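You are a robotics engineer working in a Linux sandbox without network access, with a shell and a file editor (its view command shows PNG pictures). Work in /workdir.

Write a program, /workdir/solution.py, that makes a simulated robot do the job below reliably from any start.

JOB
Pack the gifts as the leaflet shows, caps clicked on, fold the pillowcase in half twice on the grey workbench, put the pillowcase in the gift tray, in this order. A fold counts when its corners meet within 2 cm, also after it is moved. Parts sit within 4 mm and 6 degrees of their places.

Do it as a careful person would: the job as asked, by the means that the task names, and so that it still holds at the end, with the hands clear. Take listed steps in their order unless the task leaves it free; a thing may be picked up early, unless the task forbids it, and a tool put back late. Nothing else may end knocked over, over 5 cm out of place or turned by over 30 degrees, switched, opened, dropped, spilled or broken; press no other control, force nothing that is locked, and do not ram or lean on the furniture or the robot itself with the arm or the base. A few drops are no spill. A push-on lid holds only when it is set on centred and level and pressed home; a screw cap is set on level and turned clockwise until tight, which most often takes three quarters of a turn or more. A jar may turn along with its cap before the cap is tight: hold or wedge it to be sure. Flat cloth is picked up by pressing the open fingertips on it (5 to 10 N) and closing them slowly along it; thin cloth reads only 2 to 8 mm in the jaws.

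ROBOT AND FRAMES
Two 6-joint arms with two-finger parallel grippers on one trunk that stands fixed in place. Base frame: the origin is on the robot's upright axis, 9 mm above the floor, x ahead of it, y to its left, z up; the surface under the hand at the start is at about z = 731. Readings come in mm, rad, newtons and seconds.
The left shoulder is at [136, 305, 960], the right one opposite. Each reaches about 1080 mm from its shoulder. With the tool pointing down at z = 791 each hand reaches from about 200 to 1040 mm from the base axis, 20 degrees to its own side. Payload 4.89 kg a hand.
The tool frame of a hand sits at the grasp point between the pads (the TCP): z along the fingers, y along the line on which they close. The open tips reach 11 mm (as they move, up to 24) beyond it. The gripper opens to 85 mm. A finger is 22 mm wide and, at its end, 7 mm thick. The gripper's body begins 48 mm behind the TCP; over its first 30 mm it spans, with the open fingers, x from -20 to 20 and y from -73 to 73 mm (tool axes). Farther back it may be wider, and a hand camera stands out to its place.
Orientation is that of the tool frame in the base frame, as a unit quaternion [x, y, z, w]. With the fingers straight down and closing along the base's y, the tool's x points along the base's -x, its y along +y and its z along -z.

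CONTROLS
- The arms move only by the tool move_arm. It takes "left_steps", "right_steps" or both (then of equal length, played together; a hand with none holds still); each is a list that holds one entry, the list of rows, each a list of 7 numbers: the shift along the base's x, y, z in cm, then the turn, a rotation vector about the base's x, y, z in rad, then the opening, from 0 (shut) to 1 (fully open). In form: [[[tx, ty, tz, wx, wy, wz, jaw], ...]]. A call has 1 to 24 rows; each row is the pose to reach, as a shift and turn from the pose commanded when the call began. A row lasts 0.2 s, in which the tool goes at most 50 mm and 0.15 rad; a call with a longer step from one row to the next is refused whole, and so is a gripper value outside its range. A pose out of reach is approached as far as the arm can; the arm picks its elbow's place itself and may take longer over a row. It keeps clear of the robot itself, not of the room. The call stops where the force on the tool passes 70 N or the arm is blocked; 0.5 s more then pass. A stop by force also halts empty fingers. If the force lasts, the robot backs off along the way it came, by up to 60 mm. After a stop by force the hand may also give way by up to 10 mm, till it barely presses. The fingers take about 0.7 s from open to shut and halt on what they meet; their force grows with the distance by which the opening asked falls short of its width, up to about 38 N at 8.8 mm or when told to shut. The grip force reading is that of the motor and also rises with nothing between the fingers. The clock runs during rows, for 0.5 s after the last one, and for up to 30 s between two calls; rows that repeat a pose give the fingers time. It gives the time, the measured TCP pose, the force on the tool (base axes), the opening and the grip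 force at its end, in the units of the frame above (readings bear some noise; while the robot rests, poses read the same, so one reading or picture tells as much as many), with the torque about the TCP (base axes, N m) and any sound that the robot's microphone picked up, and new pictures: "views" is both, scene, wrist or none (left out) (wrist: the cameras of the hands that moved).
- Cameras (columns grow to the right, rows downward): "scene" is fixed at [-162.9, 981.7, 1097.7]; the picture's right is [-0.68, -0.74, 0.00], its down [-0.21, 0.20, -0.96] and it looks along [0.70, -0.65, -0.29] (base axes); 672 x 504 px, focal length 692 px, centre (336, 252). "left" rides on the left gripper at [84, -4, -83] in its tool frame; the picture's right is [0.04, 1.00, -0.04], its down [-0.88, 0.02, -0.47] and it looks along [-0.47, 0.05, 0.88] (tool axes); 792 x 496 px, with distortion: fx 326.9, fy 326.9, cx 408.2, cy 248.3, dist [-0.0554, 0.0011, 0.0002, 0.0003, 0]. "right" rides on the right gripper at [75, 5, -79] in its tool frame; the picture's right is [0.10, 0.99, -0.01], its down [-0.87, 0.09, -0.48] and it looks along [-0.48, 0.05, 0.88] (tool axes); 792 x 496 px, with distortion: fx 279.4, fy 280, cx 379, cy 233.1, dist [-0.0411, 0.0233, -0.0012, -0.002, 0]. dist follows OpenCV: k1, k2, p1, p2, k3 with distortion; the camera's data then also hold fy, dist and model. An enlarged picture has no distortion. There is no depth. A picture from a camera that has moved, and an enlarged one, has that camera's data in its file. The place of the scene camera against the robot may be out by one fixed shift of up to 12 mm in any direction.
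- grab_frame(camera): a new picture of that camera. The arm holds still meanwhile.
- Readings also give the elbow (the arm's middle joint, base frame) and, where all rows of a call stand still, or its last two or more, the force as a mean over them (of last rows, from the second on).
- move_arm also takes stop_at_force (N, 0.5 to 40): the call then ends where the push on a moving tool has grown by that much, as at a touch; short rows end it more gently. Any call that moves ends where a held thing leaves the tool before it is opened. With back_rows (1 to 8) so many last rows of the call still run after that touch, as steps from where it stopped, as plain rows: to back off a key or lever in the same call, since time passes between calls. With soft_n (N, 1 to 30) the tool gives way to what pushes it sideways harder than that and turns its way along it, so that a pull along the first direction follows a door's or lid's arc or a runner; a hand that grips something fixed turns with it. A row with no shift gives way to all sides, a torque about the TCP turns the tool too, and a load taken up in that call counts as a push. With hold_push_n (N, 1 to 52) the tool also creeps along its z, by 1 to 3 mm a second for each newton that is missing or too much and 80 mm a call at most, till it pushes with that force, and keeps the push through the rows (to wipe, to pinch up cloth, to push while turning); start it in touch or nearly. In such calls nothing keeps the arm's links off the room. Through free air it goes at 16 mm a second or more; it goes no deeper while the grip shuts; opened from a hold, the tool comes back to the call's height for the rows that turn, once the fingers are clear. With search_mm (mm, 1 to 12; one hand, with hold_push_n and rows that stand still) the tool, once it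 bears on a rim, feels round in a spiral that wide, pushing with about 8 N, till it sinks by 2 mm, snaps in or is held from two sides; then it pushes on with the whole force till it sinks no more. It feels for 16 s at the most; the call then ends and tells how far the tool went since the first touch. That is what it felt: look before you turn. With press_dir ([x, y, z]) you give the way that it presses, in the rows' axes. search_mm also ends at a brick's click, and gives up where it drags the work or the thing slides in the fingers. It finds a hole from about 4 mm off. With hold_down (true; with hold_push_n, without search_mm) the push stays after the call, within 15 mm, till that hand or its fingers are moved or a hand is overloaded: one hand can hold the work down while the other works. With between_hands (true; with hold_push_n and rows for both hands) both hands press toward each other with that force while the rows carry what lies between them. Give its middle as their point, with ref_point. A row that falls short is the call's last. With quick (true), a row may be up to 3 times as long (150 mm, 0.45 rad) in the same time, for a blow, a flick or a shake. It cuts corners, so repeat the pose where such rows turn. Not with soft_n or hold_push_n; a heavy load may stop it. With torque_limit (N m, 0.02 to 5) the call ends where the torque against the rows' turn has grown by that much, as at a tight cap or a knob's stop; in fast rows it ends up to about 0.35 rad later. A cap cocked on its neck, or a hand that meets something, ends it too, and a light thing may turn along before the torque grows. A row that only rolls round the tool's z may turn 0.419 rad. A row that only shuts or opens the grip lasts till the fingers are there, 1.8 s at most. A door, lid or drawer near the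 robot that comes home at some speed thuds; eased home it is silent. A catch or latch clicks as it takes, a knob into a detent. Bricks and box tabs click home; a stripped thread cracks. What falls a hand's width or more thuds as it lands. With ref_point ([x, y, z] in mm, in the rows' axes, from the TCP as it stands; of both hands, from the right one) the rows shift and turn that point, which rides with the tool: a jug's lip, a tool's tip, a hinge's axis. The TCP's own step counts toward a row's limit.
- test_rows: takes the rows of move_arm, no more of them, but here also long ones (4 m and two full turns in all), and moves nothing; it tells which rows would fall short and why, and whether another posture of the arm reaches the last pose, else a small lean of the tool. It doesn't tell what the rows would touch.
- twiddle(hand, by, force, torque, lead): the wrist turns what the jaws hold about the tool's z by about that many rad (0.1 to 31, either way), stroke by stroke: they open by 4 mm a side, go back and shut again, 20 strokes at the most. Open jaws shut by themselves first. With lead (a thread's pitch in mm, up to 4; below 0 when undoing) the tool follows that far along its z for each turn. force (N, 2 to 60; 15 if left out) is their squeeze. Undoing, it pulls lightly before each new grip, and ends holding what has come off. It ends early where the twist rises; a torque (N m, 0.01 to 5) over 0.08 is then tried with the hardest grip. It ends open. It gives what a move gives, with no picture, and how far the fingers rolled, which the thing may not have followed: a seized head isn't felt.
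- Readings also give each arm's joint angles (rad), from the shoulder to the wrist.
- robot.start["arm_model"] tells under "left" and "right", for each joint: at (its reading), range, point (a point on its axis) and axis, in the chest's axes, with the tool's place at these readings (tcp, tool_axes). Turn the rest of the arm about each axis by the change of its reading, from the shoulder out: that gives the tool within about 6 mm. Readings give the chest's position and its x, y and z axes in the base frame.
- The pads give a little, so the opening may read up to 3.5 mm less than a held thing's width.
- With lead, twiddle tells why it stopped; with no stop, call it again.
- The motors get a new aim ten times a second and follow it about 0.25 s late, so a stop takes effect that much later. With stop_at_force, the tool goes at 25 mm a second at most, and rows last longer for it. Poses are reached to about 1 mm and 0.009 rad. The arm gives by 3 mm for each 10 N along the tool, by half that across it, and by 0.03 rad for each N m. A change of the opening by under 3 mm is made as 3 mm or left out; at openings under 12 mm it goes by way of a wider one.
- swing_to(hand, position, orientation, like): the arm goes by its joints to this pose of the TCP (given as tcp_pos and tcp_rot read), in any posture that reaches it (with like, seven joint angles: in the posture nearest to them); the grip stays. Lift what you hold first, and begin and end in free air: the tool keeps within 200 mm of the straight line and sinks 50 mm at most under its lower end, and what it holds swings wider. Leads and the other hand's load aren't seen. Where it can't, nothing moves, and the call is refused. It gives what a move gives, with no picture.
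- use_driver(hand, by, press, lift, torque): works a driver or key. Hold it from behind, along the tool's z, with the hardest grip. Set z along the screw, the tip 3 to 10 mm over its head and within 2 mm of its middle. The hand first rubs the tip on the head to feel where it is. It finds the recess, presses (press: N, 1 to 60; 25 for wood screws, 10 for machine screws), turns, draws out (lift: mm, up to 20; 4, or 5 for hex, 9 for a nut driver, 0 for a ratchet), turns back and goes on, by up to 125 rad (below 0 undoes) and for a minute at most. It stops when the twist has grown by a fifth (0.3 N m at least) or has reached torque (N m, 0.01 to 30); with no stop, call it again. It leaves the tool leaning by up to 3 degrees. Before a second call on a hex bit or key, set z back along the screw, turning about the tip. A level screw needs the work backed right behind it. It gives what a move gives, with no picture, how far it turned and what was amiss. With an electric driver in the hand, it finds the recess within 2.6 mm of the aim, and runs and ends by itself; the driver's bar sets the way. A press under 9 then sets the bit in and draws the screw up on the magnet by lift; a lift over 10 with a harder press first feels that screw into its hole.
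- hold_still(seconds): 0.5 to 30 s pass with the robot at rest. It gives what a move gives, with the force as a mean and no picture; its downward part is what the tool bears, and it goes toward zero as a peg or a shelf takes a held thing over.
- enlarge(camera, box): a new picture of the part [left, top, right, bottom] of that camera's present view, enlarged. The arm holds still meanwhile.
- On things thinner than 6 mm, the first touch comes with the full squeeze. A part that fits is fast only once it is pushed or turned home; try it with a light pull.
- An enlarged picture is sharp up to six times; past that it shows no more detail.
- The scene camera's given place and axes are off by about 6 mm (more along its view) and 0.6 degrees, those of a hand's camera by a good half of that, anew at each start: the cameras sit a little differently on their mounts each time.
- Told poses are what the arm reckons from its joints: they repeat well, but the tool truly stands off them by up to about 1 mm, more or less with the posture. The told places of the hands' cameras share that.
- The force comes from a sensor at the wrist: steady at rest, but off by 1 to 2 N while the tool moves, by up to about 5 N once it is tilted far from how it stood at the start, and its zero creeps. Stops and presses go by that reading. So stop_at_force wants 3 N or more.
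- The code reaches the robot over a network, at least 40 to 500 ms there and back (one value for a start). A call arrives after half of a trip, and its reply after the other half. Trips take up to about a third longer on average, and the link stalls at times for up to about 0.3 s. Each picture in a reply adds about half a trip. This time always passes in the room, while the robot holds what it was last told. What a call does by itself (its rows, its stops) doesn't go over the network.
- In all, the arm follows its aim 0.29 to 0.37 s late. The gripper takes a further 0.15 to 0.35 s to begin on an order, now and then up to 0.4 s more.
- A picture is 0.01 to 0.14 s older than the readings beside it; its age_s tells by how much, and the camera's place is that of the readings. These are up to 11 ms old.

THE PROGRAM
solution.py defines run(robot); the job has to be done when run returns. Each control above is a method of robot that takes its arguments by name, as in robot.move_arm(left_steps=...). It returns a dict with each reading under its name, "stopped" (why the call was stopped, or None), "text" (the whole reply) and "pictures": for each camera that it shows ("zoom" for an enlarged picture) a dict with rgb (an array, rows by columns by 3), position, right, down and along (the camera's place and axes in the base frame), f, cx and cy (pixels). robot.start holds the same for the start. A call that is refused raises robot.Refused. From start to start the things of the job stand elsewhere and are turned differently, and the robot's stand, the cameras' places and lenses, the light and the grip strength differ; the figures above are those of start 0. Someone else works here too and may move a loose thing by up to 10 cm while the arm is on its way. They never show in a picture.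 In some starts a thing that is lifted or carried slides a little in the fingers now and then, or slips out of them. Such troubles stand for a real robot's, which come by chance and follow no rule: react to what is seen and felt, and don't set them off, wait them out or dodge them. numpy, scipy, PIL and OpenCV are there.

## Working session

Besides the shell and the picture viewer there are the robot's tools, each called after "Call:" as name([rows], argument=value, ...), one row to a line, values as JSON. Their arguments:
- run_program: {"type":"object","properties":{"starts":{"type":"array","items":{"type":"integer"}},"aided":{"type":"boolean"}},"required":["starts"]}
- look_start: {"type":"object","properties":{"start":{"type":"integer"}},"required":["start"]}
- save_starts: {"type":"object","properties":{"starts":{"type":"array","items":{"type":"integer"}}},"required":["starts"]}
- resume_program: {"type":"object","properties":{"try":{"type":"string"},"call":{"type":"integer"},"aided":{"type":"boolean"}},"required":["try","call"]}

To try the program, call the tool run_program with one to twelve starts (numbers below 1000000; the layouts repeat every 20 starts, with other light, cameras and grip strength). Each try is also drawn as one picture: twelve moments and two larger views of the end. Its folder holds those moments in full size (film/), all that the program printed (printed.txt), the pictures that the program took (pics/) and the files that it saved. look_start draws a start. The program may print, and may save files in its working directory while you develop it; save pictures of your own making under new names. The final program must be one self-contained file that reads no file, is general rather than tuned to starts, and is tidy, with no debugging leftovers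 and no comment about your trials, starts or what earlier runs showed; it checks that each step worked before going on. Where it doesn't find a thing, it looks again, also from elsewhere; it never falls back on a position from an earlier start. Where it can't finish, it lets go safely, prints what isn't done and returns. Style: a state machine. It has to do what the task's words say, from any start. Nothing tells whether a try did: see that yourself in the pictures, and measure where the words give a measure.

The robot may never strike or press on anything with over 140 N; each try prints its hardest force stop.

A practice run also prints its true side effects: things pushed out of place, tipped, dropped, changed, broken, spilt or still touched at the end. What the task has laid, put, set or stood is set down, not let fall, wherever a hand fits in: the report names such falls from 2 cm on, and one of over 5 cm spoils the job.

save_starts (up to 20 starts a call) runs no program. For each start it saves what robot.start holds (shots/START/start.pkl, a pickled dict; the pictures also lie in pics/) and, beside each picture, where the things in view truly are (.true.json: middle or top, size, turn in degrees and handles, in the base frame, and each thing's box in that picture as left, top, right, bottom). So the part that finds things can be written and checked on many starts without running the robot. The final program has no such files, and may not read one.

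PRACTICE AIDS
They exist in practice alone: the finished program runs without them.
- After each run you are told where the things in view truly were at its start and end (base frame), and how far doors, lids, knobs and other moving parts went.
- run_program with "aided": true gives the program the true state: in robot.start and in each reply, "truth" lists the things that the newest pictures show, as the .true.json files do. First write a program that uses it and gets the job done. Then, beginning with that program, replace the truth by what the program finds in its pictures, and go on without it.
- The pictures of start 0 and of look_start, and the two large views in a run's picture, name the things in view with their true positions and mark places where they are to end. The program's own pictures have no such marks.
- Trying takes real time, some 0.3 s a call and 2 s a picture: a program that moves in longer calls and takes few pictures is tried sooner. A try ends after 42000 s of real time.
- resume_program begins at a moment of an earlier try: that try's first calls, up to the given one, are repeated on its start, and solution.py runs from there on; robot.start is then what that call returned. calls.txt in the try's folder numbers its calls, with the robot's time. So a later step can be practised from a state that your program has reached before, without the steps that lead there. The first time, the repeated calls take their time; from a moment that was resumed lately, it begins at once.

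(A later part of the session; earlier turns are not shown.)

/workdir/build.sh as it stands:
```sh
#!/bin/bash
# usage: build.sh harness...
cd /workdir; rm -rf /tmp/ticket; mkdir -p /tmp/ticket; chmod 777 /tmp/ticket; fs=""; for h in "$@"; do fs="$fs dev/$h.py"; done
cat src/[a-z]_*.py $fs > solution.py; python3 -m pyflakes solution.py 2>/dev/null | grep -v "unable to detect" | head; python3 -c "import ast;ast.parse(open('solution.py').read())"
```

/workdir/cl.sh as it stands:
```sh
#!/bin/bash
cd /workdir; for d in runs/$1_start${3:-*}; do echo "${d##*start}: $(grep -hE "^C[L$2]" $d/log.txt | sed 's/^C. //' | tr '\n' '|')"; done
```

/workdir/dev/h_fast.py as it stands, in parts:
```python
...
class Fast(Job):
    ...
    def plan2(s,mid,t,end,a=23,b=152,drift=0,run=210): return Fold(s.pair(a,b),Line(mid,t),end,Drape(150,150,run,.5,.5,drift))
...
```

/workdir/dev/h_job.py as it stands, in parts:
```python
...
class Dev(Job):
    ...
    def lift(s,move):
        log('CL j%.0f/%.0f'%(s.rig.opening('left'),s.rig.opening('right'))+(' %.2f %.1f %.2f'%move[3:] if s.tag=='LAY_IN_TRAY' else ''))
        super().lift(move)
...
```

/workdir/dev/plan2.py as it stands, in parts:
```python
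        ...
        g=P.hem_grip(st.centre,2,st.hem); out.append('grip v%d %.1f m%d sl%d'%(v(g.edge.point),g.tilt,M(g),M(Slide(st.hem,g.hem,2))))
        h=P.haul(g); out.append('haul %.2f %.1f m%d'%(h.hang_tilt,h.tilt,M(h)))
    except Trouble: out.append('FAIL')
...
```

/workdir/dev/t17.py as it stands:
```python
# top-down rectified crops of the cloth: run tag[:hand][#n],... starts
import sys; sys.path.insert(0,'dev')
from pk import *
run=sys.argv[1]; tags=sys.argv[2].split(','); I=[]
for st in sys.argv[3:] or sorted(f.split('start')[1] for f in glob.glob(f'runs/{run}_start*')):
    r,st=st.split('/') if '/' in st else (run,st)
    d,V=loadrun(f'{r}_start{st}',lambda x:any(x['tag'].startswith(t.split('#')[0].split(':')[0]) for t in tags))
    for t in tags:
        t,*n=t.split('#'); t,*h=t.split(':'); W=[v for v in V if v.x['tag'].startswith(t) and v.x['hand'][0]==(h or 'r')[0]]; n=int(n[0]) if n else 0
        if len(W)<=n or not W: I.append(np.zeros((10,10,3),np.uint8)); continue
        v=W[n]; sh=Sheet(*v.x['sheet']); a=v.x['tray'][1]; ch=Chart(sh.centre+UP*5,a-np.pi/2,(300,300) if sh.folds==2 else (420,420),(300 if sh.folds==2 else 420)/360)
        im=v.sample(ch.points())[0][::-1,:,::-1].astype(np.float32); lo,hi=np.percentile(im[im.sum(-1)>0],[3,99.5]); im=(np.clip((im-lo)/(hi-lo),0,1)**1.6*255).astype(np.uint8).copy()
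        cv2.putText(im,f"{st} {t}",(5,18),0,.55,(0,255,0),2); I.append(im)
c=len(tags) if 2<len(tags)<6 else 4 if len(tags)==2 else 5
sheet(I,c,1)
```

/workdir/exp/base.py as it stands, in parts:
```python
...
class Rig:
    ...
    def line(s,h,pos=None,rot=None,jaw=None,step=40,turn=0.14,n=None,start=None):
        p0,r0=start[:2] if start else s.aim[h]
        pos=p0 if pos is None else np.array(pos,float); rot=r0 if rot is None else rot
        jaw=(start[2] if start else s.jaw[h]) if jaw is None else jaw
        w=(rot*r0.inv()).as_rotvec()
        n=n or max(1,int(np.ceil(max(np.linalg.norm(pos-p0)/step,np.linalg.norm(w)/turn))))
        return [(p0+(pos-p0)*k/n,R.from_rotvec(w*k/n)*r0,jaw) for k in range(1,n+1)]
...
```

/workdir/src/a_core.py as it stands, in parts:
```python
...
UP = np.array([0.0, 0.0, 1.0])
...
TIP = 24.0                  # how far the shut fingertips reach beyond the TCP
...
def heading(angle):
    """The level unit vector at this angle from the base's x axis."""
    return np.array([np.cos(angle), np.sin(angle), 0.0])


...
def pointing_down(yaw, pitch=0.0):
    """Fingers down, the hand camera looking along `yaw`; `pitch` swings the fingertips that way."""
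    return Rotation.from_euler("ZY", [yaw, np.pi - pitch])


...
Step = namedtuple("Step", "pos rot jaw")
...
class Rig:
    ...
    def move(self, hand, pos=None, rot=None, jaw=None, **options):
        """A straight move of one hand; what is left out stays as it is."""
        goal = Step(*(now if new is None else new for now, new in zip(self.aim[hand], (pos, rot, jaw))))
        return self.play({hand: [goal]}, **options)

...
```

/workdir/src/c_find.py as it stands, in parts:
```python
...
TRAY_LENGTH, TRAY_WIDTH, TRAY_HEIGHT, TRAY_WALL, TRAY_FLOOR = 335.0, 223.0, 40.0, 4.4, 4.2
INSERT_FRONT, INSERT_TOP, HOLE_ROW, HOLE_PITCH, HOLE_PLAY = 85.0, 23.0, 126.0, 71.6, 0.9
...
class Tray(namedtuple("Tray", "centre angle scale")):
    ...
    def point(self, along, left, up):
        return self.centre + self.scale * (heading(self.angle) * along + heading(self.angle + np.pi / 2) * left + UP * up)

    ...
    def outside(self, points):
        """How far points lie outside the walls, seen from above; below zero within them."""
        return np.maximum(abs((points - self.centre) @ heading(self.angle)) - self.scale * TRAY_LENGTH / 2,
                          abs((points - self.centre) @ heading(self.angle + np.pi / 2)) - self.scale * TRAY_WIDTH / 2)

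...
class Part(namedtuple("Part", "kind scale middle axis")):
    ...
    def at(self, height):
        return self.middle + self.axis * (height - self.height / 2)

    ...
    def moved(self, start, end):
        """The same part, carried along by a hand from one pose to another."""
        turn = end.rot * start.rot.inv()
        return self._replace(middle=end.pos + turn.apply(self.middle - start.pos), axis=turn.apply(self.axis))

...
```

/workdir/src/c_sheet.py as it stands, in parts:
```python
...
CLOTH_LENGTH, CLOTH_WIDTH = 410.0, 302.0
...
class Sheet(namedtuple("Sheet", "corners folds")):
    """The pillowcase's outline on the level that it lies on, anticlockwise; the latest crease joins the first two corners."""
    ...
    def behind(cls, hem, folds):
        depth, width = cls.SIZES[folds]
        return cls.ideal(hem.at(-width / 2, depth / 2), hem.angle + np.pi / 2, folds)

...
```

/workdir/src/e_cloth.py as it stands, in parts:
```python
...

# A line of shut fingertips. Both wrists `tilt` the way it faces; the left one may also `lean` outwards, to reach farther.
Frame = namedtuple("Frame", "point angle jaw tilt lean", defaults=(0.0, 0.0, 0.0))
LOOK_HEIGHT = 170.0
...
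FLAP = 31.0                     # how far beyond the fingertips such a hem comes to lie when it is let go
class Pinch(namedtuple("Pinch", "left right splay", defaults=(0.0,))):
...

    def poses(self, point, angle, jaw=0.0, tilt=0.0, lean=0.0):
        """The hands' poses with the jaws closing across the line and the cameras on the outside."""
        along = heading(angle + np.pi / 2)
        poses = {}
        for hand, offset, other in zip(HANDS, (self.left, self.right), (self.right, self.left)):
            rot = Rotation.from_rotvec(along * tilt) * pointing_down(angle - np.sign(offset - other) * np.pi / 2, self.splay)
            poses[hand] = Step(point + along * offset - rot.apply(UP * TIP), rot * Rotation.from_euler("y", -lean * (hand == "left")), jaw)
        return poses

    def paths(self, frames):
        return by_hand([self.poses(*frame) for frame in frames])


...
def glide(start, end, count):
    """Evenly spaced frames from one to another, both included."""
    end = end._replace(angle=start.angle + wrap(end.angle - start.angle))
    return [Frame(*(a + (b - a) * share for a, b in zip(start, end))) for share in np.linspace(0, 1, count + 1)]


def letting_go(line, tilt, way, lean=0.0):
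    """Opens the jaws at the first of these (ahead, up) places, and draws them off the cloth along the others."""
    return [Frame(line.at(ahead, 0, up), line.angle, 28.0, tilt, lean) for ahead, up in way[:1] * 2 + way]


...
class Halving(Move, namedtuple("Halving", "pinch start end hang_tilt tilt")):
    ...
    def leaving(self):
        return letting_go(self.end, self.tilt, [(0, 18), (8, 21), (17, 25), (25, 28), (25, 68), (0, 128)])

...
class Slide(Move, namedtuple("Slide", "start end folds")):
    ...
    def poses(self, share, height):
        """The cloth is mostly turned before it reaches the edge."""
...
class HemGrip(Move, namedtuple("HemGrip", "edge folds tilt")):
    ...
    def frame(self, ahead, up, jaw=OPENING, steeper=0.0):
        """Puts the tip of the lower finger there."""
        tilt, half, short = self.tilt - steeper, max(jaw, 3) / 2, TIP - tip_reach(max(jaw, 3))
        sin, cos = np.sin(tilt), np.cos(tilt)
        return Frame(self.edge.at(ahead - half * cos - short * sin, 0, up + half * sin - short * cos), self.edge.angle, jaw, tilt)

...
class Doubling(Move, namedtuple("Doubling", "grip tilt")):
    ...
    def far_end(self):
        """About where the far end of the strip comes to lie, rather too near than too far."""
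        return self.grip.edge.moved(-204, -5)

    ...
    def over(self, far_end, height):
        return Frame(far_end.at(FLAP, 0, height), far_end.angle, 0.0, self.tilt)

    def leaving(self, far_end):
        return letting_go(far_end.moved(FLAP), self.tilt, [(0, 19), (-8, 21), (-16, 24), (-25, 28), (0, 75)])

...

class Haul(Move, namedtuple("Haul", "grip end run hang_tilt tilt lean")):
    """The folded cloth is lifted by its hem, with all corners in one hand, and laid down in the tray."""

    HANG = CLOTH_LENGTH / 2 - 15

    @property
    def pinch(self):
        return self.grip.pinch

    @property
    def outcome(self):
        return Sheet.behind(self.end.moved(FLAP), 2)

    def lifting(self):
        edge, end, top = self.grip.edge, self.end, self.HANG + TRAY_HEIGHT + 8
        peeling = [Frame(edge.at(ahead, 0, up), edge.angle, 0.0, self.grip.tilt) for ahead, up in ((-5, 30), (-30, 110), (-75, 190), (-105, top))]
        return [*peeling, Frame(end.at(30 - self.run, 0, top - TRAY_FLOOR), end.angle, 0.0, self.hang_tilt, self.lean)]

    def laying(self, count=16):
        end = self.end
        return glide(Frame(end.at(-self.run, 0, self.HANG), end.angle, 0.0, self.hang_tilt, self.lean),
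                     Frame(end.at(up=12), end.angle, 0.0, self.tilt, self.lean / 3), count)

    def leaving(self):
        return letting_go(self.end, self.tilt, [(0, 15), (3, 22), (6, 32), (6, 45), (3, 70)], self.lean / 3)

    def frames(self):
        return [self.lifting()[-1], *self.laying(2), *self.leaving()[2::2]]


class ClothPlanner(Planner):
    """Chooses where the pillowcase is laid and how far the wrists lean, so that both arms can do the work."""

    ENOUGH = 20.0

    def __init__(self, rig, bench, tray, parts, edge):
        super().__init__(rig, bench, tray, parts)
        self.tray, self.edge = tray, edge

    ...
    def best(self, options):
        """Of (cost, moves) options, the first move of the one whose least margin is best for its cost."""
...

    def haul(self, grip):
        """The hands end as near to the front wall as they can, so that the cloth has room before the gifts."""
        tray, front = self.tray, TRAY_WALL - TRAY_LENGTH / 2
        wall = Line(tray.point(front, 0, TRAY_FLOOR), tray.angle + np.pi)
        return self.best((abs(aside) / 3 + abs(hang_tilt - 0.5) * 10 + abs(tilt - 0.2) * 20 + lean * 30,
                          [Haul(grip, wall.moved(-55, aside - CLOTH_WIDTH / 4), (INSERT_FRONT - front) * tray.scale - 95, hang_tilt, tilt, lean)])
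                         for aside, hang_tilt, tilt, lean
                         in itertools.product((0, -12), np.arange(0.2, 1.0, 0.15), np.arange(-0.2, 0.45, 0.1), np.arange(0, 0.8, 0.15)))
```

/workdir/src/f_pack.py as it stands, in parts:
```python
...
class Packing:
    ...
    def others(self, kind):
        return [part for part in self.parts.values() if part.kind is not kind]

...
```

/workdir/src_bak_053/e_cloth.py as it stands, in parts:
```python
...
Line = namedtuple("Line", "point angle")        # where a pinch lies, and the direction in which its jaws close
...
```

View /workdir/v/a.jpg

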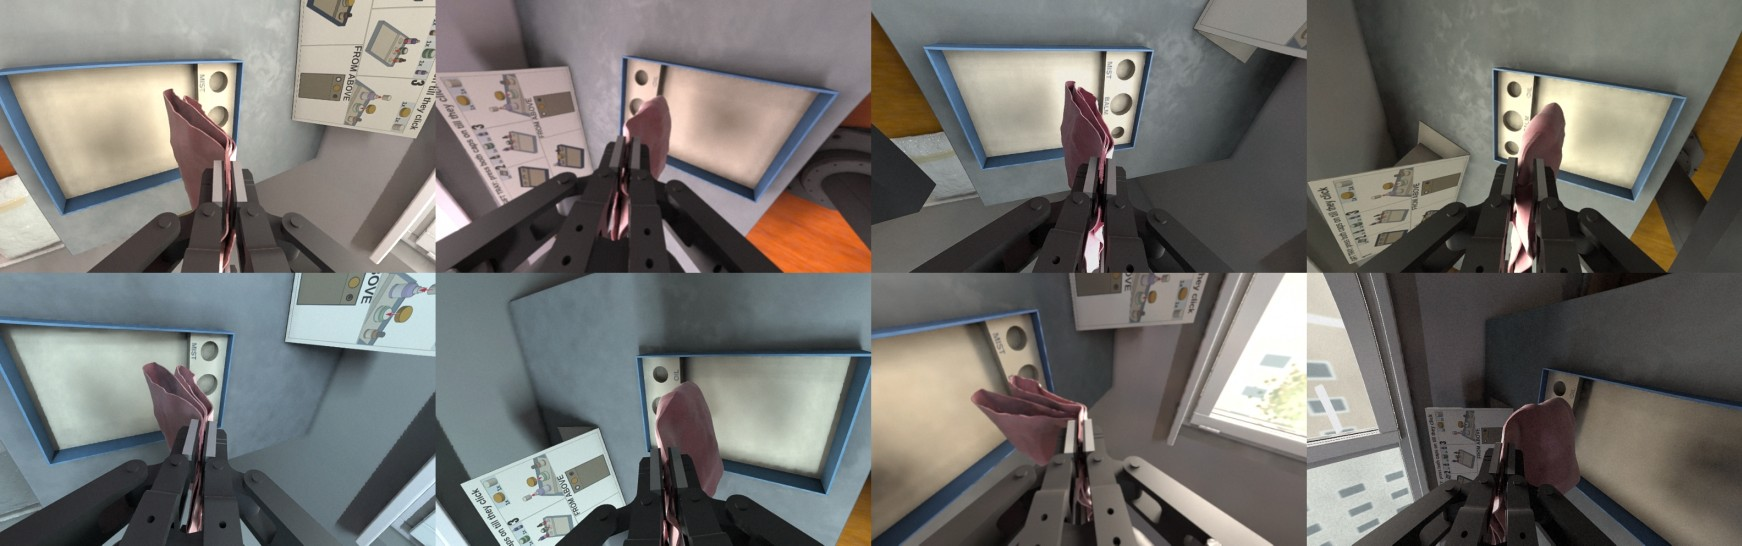

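```bash
cd /workdir; python3 - <<'E'
p='src/e_cloth.py'; s=open(p).read()
s=s.replace('''# A line of shut fingertips. Both wrists `tilt` the way it faces; the left one may also `lean` outwards, to reach farther.
Frame = namedtuple("Frame", "point angle jaw tilt lean", defaults=(0.0, 0.0, 0.0))''','''# A line of shut fingertips; the wrists `tilt` the way it faces. Where the arms' reach calls for it,
# the left wrist may also `lean` outwards, and the right one may tilt less by `ease`.
Frame = namedtuple("Frame", "point angle jaw tilt lean ease", defaults=(0.0,) * 4)''')
a=s.index("    def poses(self, point, angle, jaw"); b=s.index("    def paths(")
s=s[:a]+'''    def poses(self, point, angle, jaw=0.0, tilt=0.0, lean=0.0, ease=0.0):
        """The hands' poses with the jaws closing across the line and the cameras on the outside."""
        def pose(offset, other, tilt, lean):
            rot = Rotation.from_rotvec(along * tilt) * pointing_down(angle - np.sign(offset - other) * np.pi / 2, self.splay)
            return Step(point + along * offset - rot.apply(UP * TIP), rot * Rotation.from_euler("y", -lean), jaw)

        along = heading(angle + np.pi / 2)
        return {"left": pose(self.left, self.right, tilt, lean), "right": pose(self.right, self.left, tilt - ease, 0.0)}

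'''+s[b:]
s=s.replace('''def letting_go(line, tilt, way, lean=0.0):
    """Opens the jaws at the first of these (ahead, up) places, and draws them off the cloth along the others."""
    return [Frame(line.at(ahead, 0, up), line.angle, 28.0, tilt, lean) for ahead, up in way[:1] * 2 + way]''','''def letting_go(frame, way):
    """Opens the jaws at the first of these (ahead, up) shifts from a frame, and draws them off the cloth along the others."""
    return [frame._replace(point=frame.point + heading(frame.angle) * ahead + UP * up, jaw=28.0) for ahead, up in way[:1] * 2 + way]''')
s=s.replace('''letting_go(self.end, self.tilt, [(0, 18), (8, 21), (17, 25), (25, 28), (25, 68), (0, 128)])''','''letting_go(self.laying(1)[-1], [(0, 5), (8, 8), (17, 12), (25, 15), (25, 55), (0, 115)])''')
s=s.replace('''letting_go(far_end.moved(FLAP), self.tilt, [(0, 19), (-8, 21), (-16, 24), (-25, 28), (0, 75)])''','''letting_go(self.over(far_end, 19), [(0, 0), (-8, 2), (-16, 5), (-25, 9), (0, 56)])''')
a=s.index("class Haul("); b=s.index("class ClothPlanner(")
s=s[:a]+'''class Haul(Move, namedtuple("Haul", "grip end run hang_tilt tilt lean ease")):
    """The folded cloth is lifted by its hem, with all corners in one hand, and laid down in the tray."""

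    HANG = CLOTH_LENGTH / 2 - 20

    @property
    def pinch(self):
        return self.grip.pinch

    @property
    def outcome(self):
        return Sheet.behind(self.end.moved(FLAP), 2)

    def hanging(self, ahead, up):
        return Frame(self.end.at(ahead - self.run, 0, self.HANG + up), self.end.angle, 0.0, self.hang_tilt, self.lean, self.ease)

    def lifting(self):
        edge, clear = self.grip.edge, TRAY_HEIGHT + 12
        peeling = [Frame(edge.at(ahead, 0, up), edge.angle, 0.0, self.grip.tilt)
                   for ahead, up in ((-5, 30), (-30, 110), (-75, 190), (-105, self.HANG + clear))]
        return [*peeling, self.hanging(55, clear)]

    def laying(self, count=14):
        """The way down begins shallow, to sweep the cloth's end backwards."""
        down = Frame(self.end.at(up=12), self.end.angle, 0.0, self.tilt, self.lean / 3, self.ease)
        return [self.hanging(25, 12), self.hanging(0, 0), *glide(self.hanging(25, -18), down, count)]

    def leaving(self):
        return letting_go(self.laying(1)[-1], [(0, 4), (3, 11), (6, 20), (6, 33), (3, 58)])

    def frames(self):
        return [*self.laying(1)[1::2], self.lifting()[-1], *self.leaving()[2::2]]


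'''+s[b:]
a=s.index("    def haul(self, grip):")
s=s[:a]+'''    def haul(self, grip):
        """The cloth is drawn taut from the gifts to as near the front wall as the hands can come."""
        tray, front = self.tray, TRAY_WALL - TRAY_LENGTH / 2
        wall, room = Line(tray.point(front, 0, TRAY_FLOOR), tray.angle + np.pi), (INSERT_FRONT - front) * tray.scale - 6
        return self.best(((short - 44) / 3 + (hang_tilt - 0.5) * 10 + abs(tilt - 0.2) * 20 + lean * 25 + ease * 10,
                          [Haul(grip, wall.moved(-short, -CLOTH_WIDTH / 4), min(room - short, 195), hang_tilt, tilt, lean, ease)])
                         for short, hang_tilt, tilt, lean, ease
                         in itertools.product((44, 50, 56), (0.5, 0.65, 0.8, 0.95), (0.1, 0.2, 0.3), np.arange(6) * 0.15, np.arange(5) * 0.15))
'''
open(p,'w').write(s)
p='dev/plan2.py'; s=open(p).read()
s=s.replace("'haul %.2f %.1f m%d'%(h.hang_tilt,h.tilt,M(h))","'haul %d %.2f %.1f %.2f %.2f m%d'%(*h[2:],M(h))")
open(p,'w').write(s)
p='dev/h_job.py'; s=open(p).read()
s=s.replace("' %.2f %.1f %.2f'%move[3:]","' %d %.2f %.1f %.2f %.2f'%move[2:]")
open(p,'w').write(s)
E
cd dev; python3 plan2.py | sed 's/ turn.*haul//' | paste - - - -
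```

```text
 0  180 0.50 0.1 0.00 0.00 m26 1.6s	 0  195 0.50 0.2 0.00 0.00 m22 1.5s	 1  180 0.80 0.1 0.30 0.00 m23 1.1s	 1  195 0.80 0.2 0.30 0.00 m21 1.1s
 2  180 0.50 0.2 0.00 0.60 m16 1.3s	 2  195 0.50 0.2 0.15 0.60 m22 1.3s	 3  180 0.50 0.1 0.00 0.00 m17 1.1s	 3  195 0.50 0.2 0.15 0.00 m20 1.2s
 4  180 0.50 0.1 0.00 0.00 m26 1.1s	 4  195 0.50 0.2 0.00 0.00 m22 1.1s	 5  180 0.50 0.2 0.00 0.00 m16 1.1s	 5  195 0.65 0.2 0.00 0.00 m22 1.1s
 6  180 0.65 0.1 0.15 0.00 m24 1.2s	 6  195 0.65 0.2 0.15 0.00 m20 1.2s	 7  174 0.95 0.2 0.45 0.00 m16 1.1s	 7  195 0.95 0.1 0.45 0.00 m17 1.1s
 8  180 0.50 0.1 0.00 0.00 m26 1.2s	 8  195 0.50 0.2 0.00 0.00 m22 1.2s	 9  180 0.95 0.2 0.60 0.00 m11 1.0s	 9  195 0.95 0.1 0.60 0.00 m15 1.0s
10  180 0.50 0.1 0.00 0.00 m22 1.3s	10  195 0.50 0.1 0.00 0.00 m19 1.2s	11  180 0.65 0.1 0.00 0.00 m26 1.3s	11  195 0.65 0.2 0.00 0.00 m22 1.6s
12  180 0.80 0.1 0.45 0.00 m19 1.1s	12  195 0.80 0.1 0.45 0.00 m17 1.1s	13  180 0.50 0.1 0.00 0.00 m26 1.2s	13  195 0.50 0.2 0.00 0.00 m22 1.2s
14  180 0.50 0.1 0.00 0.00 m25 1.4s	14  195 0.50 0.2 0.00 0.00 m20 1.6s	15  180 0.50 0.1 0.00 0.00 m26 1.3s	15  195 0.50 0.2 0.00 0.00 m22 1.2s
16  180 0.50 0.1 0.00 0.00 m26 1.3s	16  195 0.50 0.2 0.00 0.00 m22 1.2s	17  180 0.50 0.1 0.00 0.00 m26 1.2s	17  195 0.50 0.2 0.00 0.00 m22 1.2s
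18  180 0.50 0.1 0.00 0.00 m20 1.2s	18  195 0.50 0.1 0.00 0.00 m18 1.2s	19  180 0.50 0.1 0.00 0.00 m26 1.2s	19  195 0.50 0.2 0.00 0.00 m22 1.2s
```

```bash
cd /workdir; ./build.sh h_base h_job x1 x2
```

```text
(no output)
```

Call:
run_program(starts=[2,4,7,6,14,18], aided=true)

```text
start 2: the program ran to its end; ended at 332 s after 149 calls; force stops 0; side effects: none; picture: runs/056_start2/film.png
truly, at the start (base frame, mm): pillow mist bottle middle [635.0, 298.0, 797.0], turned -36.0 degrees; sleep balm jar middle [423.0, 363.0, 765.0], turned 90.0 degrees; lavender oil bottle middle [471.0, 255.0, 786.0], turned 107.0 degrees; white spray cap middle [612.0, 198.0, 761.0], turned 61.0 degrees; balm lid middle [395.0, 218.0, 755.0], turned -38.0 degrees; pillowcase middle [519.0, -63.0, 740.0], its own corners [[335.0, 120.0, 740.0], [295.0, -179.0, 740.0], [694.0, -237.0, 741.0], [734.0, 61.0, 740.0]], 100% lying open; grey workbench top [688.0, -114.0, 739.0], turned -97.0 degrees; gift tray top [415.0, -418.0, 743.0], turned -97.0 degrees; gift set leaflet middle [905.0, -176.0, 870.0], turned -117.0 degrees; small gift board middle [497.0, 267.0, 743.0], turned -97.0 degrees; gift tray middle [453.0, -423.0, 758.0], turned -97.0 degrees
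truly, at the end (base frame, mm): pillow mist bottle middle [635.0, 298.0, 797.0], turned -36.0 degrees; sleep balm jar middle [423.0, 363.0, 765.0], turned 90.0 degrees; lavender oil bottle middle [471.0, 255.0, 786.0], turned 107.0 degrees; white spray cap middle [612.0, 198.0, 761.0], turned 61.0 degrees; balm lid middle [395.0, 218.0, 755.0], turned -38.0 degrees; pillowcase middle [398.0, -424.0, 747.0], its own corners [[321.0, -336.0, 748.0], [324.0, -334.0, 744.0], [322.0, -333.0, 746.0], [323.0, -335.0, 747.0]], 26% lying open; grey workbench top [688.0, -114.0, 739.0], turned -97.0 degrees; gift tray top [415.0, -418.0, 743.0], turned -97.0 degrees; gift tray middle [453.0, -423.0, 758.0], turned -97.0 degrees; small gift board middle [497.0, 267.0, 743.0], turned -97.0 degrees
CHECK_TRAY: the pillowcase does not lie as it should
CHECK_TRAY: the pillowcase does not lie as it should
CHECK_TRAY: the pillowcase does not lie as it should
Not done: lay it neatly in the gift tray.

start 4: the program ran to its end; ended at 230 s after 110 calls; force stops 0; side effects: none; picture: runs/056_start4/film.png
truly, at the start (base frame, mm): pillow mist bottle middle [480.0, 418.0, 795.0], turned -55.0 degrees; sleep balm jar middle [420.0, 324.0, 759.0], turned -165.0 degrees; lavender oil bottle middle [671.0, 408.0, 784.0], turned -78.0 degrees; white spray cap middle [567.0, 419.0, 759.0], turned 160.0 degrees; balm lid middle [593.0, 349.0, 754.0], turned -82.0 degrees; pillowcase middle [576.0, 43.0, 738.0], its own corners [[369.0, 198.0, 739.0], [372.0, -104.0, 739.0], [774.0, -105.0, 740.0], [772.0, 196.0, 739.0]], 100% lying open; grey workbench top [751.0, 16.0, 738.0], turned -89.0 degrees; gift tray top [525.0, -323.0, 742.0], turned -89.0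 degrees; gift tray middle [562.0, -323.0, 757.0], turned -89.0 degrees; small gift board middle [555.0, 390.0, 742.0], turned -106.0 degrees; gift set leaflet middle [945.0, 4.0, 875.0], turned -80.0 degrees
truly, at the end (base frame, mm): pillow mist bottle middle [480.0, 418.0, 795.0], turned -55.0 degrees; sleep balm jar middle [420.0, 324.0, 759.0], turned -165.0 degrees; lavender oil bottle middle [671.0, 408.0, 784.0], turned -78.0 degrees; white spray cap middle [567.0, 419.0, 759.0], turned 160.0 degrees; balm lid middle [593.0, 349.0, 754.0], turned -82.0 degrees; pillowcase middle [517.0, -321.0, 746.0], its own corners [[420.0, -253.0, 748.0], [423.0, -251.0, 743.0], [421.0, -251.0, 746.0], [424.0, -247.0, 746.0]], 26% lying open; grey workbench top [751.0, 16.0, 738.0], turned -89.0 degrees; gift tray top [525.0, -323.0, 742.0], turned -89.0 degrees; small gift board middle [555.0, 390.0, 742.0], turned -106.0 degrees; gift tray middle [562.0, -323.0, 757.0], turned -89.0 degrees

start 7: the program ran to its end; ended at 255 s after 110 calls; force stops 0; side effects: none; picture: runs/056_start7/film.png
truly, at the start (base frame, mm): pillow mist bottle middle [569.0, 178.0, 799.0], turned -91.0 degrees; sleep balm jar middle [641.0, 262.0, 775.0], turned 179.0 degrees; lavender oil bottle middle [754.0, 289.0, 793.0], turned 111.0 degrees; white spray cap middle [703.0, 269.0, 766.0], turned -61.0 degrees; balm lid middle [818.0, 185.0, 759.0], turned -177.0 degrees; pillowcase middle [695.0, -99.0, 744.0], its own corners [[519.0, 90.0, 744.0], [468.0, -207.0, 744.0], [864.0, -280.0, 745.0], [915.0, 17.0, 744.0]], 100% lying open; grey workbench top [862.0, -156.0, 743.0], turned -99.0 degrees; gift tray top [575.0, -449.0, 747.0], turned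 -99.0 degrees; small gift board middle [769.0, 232.0, 747.0], turned -91.0 degrees; gift tray middle [617.0, -456.0, 764.0], turned -99.0 degrees
truly, at the end (base frame, mm): pillow mist bottle middle [569.0, 178.0, 799.0], turned -91.0 degrees; sleep balm jar middle [641.0, 262.0, 775.0], turned 179.0 degrees; lavender oil bottle middle [754.0, 289.0, 793.0], turned 111.0 degrees; white spray cap middle [703.0, 269.0, 766.0], turned -61.0 degrees; balm lid middle [818.0, 185.0, 759.0], turned -177.0 degrees; pillowcase middle [551.0, -447.0, 752.0], its own corners [[472.0, -360.0, 754.0], [472.0, -359.0, 749.0], [470.0, -359.0, 751.0], [475.0, -357.0, 752.0]], 26% lying open; grey workbench top [862.0, -156.0, 743.0], turned -99.0 degrees; gift tray top [575.0, -449.0, 747.0], turned -99.0 degrees; gift tray middle [617.0, -456.0, 764.0], turned -99.0 degrees

start 6: the program ran to its end; ended at 283 s after 108 calls; force stops 0; side effects: none; picture: runs/056_start6/film.png
truly, at the start (base frame, mm): pillow mist bottle middle [679.0, 155.0, 793.0], turned 26.0 degrees; sleep balm jar middle [639.0, 266.0, 762.0], turned -31.0 degrees; lavender oil bottle middle [582.0, 194.0, 780.0], turned 156.0 degrees; white spray cap middle [729.0, 132.0, 753.0], turned -175.0 degrees; balm lid middle [526.0, 215.0, 747.0], turned 77.0 degrees; pillowcase middle [600.0, -94.0, 731.0], its own corners [[430.0, 100.0, 731.0], [369.0, -195.0, 731.0], [763.0, -281.0, 733.0], [824.0, 14.0, 731.0]], 100% lying open; grey workbench top [765.0, -158.0, 731.0], turned -101.0 degrees; gift tray top [468.0, -440.0, 735.0], turned -101.0 degrees; small gift board middle [647.0, 223.0, 734.0], turned -106.0 degrees; gift tray middle [509.0, -449.0, 752.0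], turned -101.0 degrees; gift set leaflet middle [978.0, -246.0, 859.0], turned -117.0 degrees
truly, at the end (base frame, mm): pillow mist bottle middle [679.0, 155.0, 793.0], turned 26.0 degrees; sleep balm jar middle [639.0, 266.0, 762.0], turned -31.0 degrees; lavender oil bottle middle [582.0, 194.0, 780.0], turned 156.0 degrees; white spray cap middle [729.0, 132.0, 753.0], turned -175.0 degrees; balm lid middle [526.0, 215.0, 747.0], turned 77.0 degrees; pillowcase middle [457.0, -439.0, 738.0], its own corners [[374.0, -357.0, 740.0], [380.0, -355.0, 736.0], [377.0, -349.0, 738.0], [374.0, -354.0, 739.0]], 26% lying open; grey workbench top [765.0, -158.0, 731.0], turned -101.0 degrees; gift tray top [468.0, -440.0, 735.0], turned -101.0 degrees; gift tray middle [509.0, -449.0, 752.0], turned -101.0 degrees

start 14: the program ran to its end; ended at 233 s after 109 calls; force stops 0; side effects: none; picture: runs/056_start14/film.png
truly, at the start (base frame, mm): pillow mist bottle middle [717.0, 475.0, 809.0], turned 6.0 degrees; sleep balm jar middle [439.0, 389.0, 776.0], turned 74.0 degrees; lavender oil bottle middle [626.0, 459.0, 797.0], turned 33.0 degrees; white spray cap middle [514.0, 507.0, 772.0], turned -22.0 degrees; balm lid middle [444.0, 532.0, 766.0], turned -106.0 degrees; pillowcase middle [692.0, 160.0, 750.0], its own corners [[456.0, 266.0, 750.0], [524.0, -27.0, 750.0], [917.0, 59.0, 752.0], [849.0, 353.0, 750.0]], 100% lying open; grey workbench top [868.0, 172.0, 750.0], turned -76.0 degrees; gift tray top [720.0, -208.0, 753.0], turned -76.0 degrees; small gift board middle [574.0, 502.0, 754.0], turned -77.0 degrees; gift tray middle [758.0, -199.0, 769.0], turned -76.0 degrees
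truly, at the end (base frame, mm): pillow mist bottle middle [717.0, 475.0, 809.0], turned 6.0 degrees; sleep balm jar middle [439.0, 389.0, 776.0], turned 74.0 degrees; lavender oil bottle middle [626.0, 459.0, 797.0], turned 33.0 degrees; white spray cap middle [514.0, 507.0, 772.0], turned -22.0 degrees; balm lid middle [444.0, 532.0, 766.0], turned -106.0 degrees; pillowcase middle [705.0, -209.0, 758.0], its own corners [[595.0, -165.0, 760.0], [595.0, -163.0, 755.0], [594.0, -163.0, 757.0], [595.0, -162.0, 758.0]], 27% lying open; grey workbench top [868.0, 172.0, 750.0], turned -76.0 degrees; gift tray top [720.0, -208.0, 753.0], turned -76.0 degrees; small gift board middle [574.0, 502.0, 754.0], turned -77.0 degrees

start 18: the program ran to its end; ended at 246 s after 108 calls; force stops 0; side effects: none; picture: runs/056_start18/film.png
truly, at the start (base frame, mm): pillow mist bottle middle [389.0, 251.0, 801.0], turned 31.0 degrees; sleep balm jar middle [364.0, 327.0, 769.0], turned -123.0 degrees; lavender oil bottle middle [548.0, 390.0, 788.0], turned -179.0 degrees; white spray cap middle [478.0, 266.0, 760.0], turned -170.0 degrees; balm lid middle [634.0, 281.0, 753.0], turned -6.0 degrees; pillowcase middle [545.0, 12.0, 737.0], its own corners [[338.0, 168.0, 737.0], [340.0, -134.0, 737.0], [743.0, -136.0, 739.0], [741.0, 165.0, 737.0]], 100% lying open; grey workbench top [720.0, -15.0, 737.0], turned -89.0 degrees; gift tray top [487.0, -354.0, 741.0], turned -89.0 degrees; small gift board middle [504.0, 322.0, 740.0], turned -82.0 degrees; gift tray middle [530.0, -353.0, 758.0], turned -89.0 degrees; gift set leaflet middle [911.0, -74.0, 878.0], turned -71.0 degrees
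truly, at the end (base frame, mm): pillow mist bottle middle [389.0, 251.0, 801.0], turned 31.0 degrees; sleep balm jar middle [364.0, 327.0, 769.0], turned -123.0 degrees; lavender oil bottle middle [548.0, 390.0, 788.0], turned -179.0 degrees; balm lid middle [634.0, 281.0, 753.0], turned -6.0 degrees; pillowcase middle [453.0, -362.0, 745.0], its own corners [[357.0, -292.0, 748.0], [360.0, -290.0, 742.0], [358.0, -293.0, 745.0], [357.0, -288.0, 746.0]], 26% lying open; grey workbench top [720.0, -15.0, 737.0], turned -89.0 degrees; gift tray top [487.0, -354.0, 741.0], turned -89.0 degrees; small gift board middle [504.0, 322.0, 740.0], turned -82.0 degrees; gift tray middle [530.0, -353.0, 758.0], turned -89.0 degrees
```

```bash
cd /workdir; ./cl.sh 056 C; python3 dev/t17.py 056 'CHECK_TRAY#0,CHECK_TRAY#1'
```

```text
14: x0.98|edge 4.8 -0.3deg z-1.3|F0 e-1,0|j3/2|F1 0,-1 -2,0|SLID 0,0 -1,0 @-48,400|SLID -1,1 -2,1 @-48,399|TAKE -5,5 -4,4 @27,418|j3/3|FOLD -1,37 -1,1 2,1 -1,36 @-220,420|FOLD none @-226,618|FOLD -5,21 -2,1 1,0 -5,20 @-219,419|FOLD none @-230,621|F2 G5 (s0.86 d14 149x199)|SLID -3,1 -3,1 0,0 -3,-1 @-219,418|SLID -3,1 -3,1 0,0 -3,-1 @-219,418|TAKE -4,6 -6,5 -4,5 -4,4 @28,446|j5/7 192 0.50 0.1 0.00 0.00|t0.64/1|END G5 (s0.83 d8 149x204)|
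18: x1.09|edge 6.0 -0.1deg z-1.2|F0 e-1,0|j2/2|F1 0,-1 -2,-1|SLID -1,0 -2,0 @-32,297|SLID -1,-1 -2,-1 @-32,299|TAKE -5,6 -4,5 @27,303|j3/2|FOLD -11,36 -2,1 3,4 -12,35 @-224,297|FOLD none @-234,499|FOLD -5,16 -2,2 1,5 -6,15 @-225,295|FOLD none @-236,495|F2 G7 (s0.83 d13 149x200)|SLID 1,6 -2,5 2,7 -1,1 @-227,296|SLID 0,6 -3,5 1,7 -1,1 @-227,295|TAKE -2,9 -7,8 -4,10 -3,4 @28,325|j5/7 195 0.50 0.1 0.15 0.00|t0.46/1|END G7 (s0.71 d9 153x198)|
2: x0.97|edge 5.4 -0.1deg z-0.8|F0 e0,0|j3/2|F1 -1,-2 -2,-2|SLID -2,0 -4,-2 @-29,316|SLID -2,-1 -4,-3 @-29,317|TAKE -6,3 -7,2 @28,291|j3/3|FOLD -6,34 0,1 2,0 -5,34 @-220,287|FOLD none @-230,489|FOLD -4,18 -1,1 1,0 -2,18 @-220,286|FOLD none @-231,487|F2 G6 (s0.87 d13 149x201)|SLID -4,3 -3,0 -1,-1 -1,1 @-220,283|SLID -3,4 -3,1 -1,0 -1,2 @-220,283|TAKE -5,9 -10,6 -8,5 -4,7 @28,312|j6/7 183 0.50 0.1 0.15 0.60|t0.55/1|TROUBLE CHECK_TRAY the pillowcase does not lie as it should|edge 5.3 -0.0deg z-0.8|TROUBLE CHECK_TRAY the pillowcase does not lie as it should|edge 5.4 -0.0deg z-0.8|TROUBLE CHECK_TRAY the pillowcase does not lie as it should|
4: x0.94|edge 2.4 0.1deg z-0.2|F0 e-1,2|j2/2|F1 1,-1 -3,0|SLID -1,2 -2,3 @-34,301|SLID -2,4 -3,5 @-33,300|TAKE -4,7 -4,7 @28,297|j2/3|FOLD -5,34 -5,1 -1,2 -6,33 @-222,300|FOLD none @-223,499|FOLD -10,16 -6,1 -2,2 -11,15 @-222,299|FOLD none @-227,499|F2 G7 (s0.81 d10 149x199)|SLID -6,4 -6,5 -2,6 -7,1 @-227,298|SLID -7,4 -7,5 -3,6 -8,1 @-226,298|TAKE -3,10 -6,8 -2,9 -8,4 @23,321|j5/6 182 0.50 0.1 0.00 0.00|t0.50/1|END G7 (s0.73 d12 159x203)|
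6: x1.06|edge 4.4 -0.1deg z-1.1|F0 e-2,0|j3/3|F1 -4,-10 -3,-9|SLID 1,1 -9,-3 @-24,371|SLID 1,1 -9,-4 @-23,372|TAKE -3,5 -9,-1 @28,348|j3/2|FOLD -8,38 0,9 3,0 -2,41 @-226,343|FOLD none @-221,543|FOLD -5,18 -1,8 1,1 0,21 @-227,341|FOLD none @-222,543|F2 G9 (s0.71 d13 150x204)|SLID -5,7 -7,9 -4,1 1,6 @-227,335|SLID -4,7 -6,9 -4,1 1,6 @-227,336|TAKE -5,12 -10,11 -7,4 -1,11 @27,363|j6/5 195 0.50 0.1 0.15 0.00|t0.50/2|END G9 (s0.77 d11 152x203)|
7: x1.07|edge 3.8 -0.3deg z-1.3|F0 e-1,0|j3/2|F1 1,-1 -1,-1|SLID 1,0 -1,1 @-35,286|SLID 0,0 -1,1 @-34,286|TAKE -3,3 -3,4 @28,283|j2/3|FOLD -5,32 1,2 3,2 -7,32 @-219,280|FOLD none @-227,478|FOLD -6,17 0,2 2,2 -7,17 @-219,279|FOLD none @-229,479|F2 G7 (s0.82 d12 151x197)|SLID -4,2 -1,3 0,3 -5,0 @-221,277|SLID -4,1 -1,3 1,3 -5,-1 @-220,278|TAKE 2,1 3,3 5,2 1,-1 @21,310|j5/7 195 0.95 0.2 0.15 0.00|t0.32/4|END G5 (s0.52 d22 190x208)|
```

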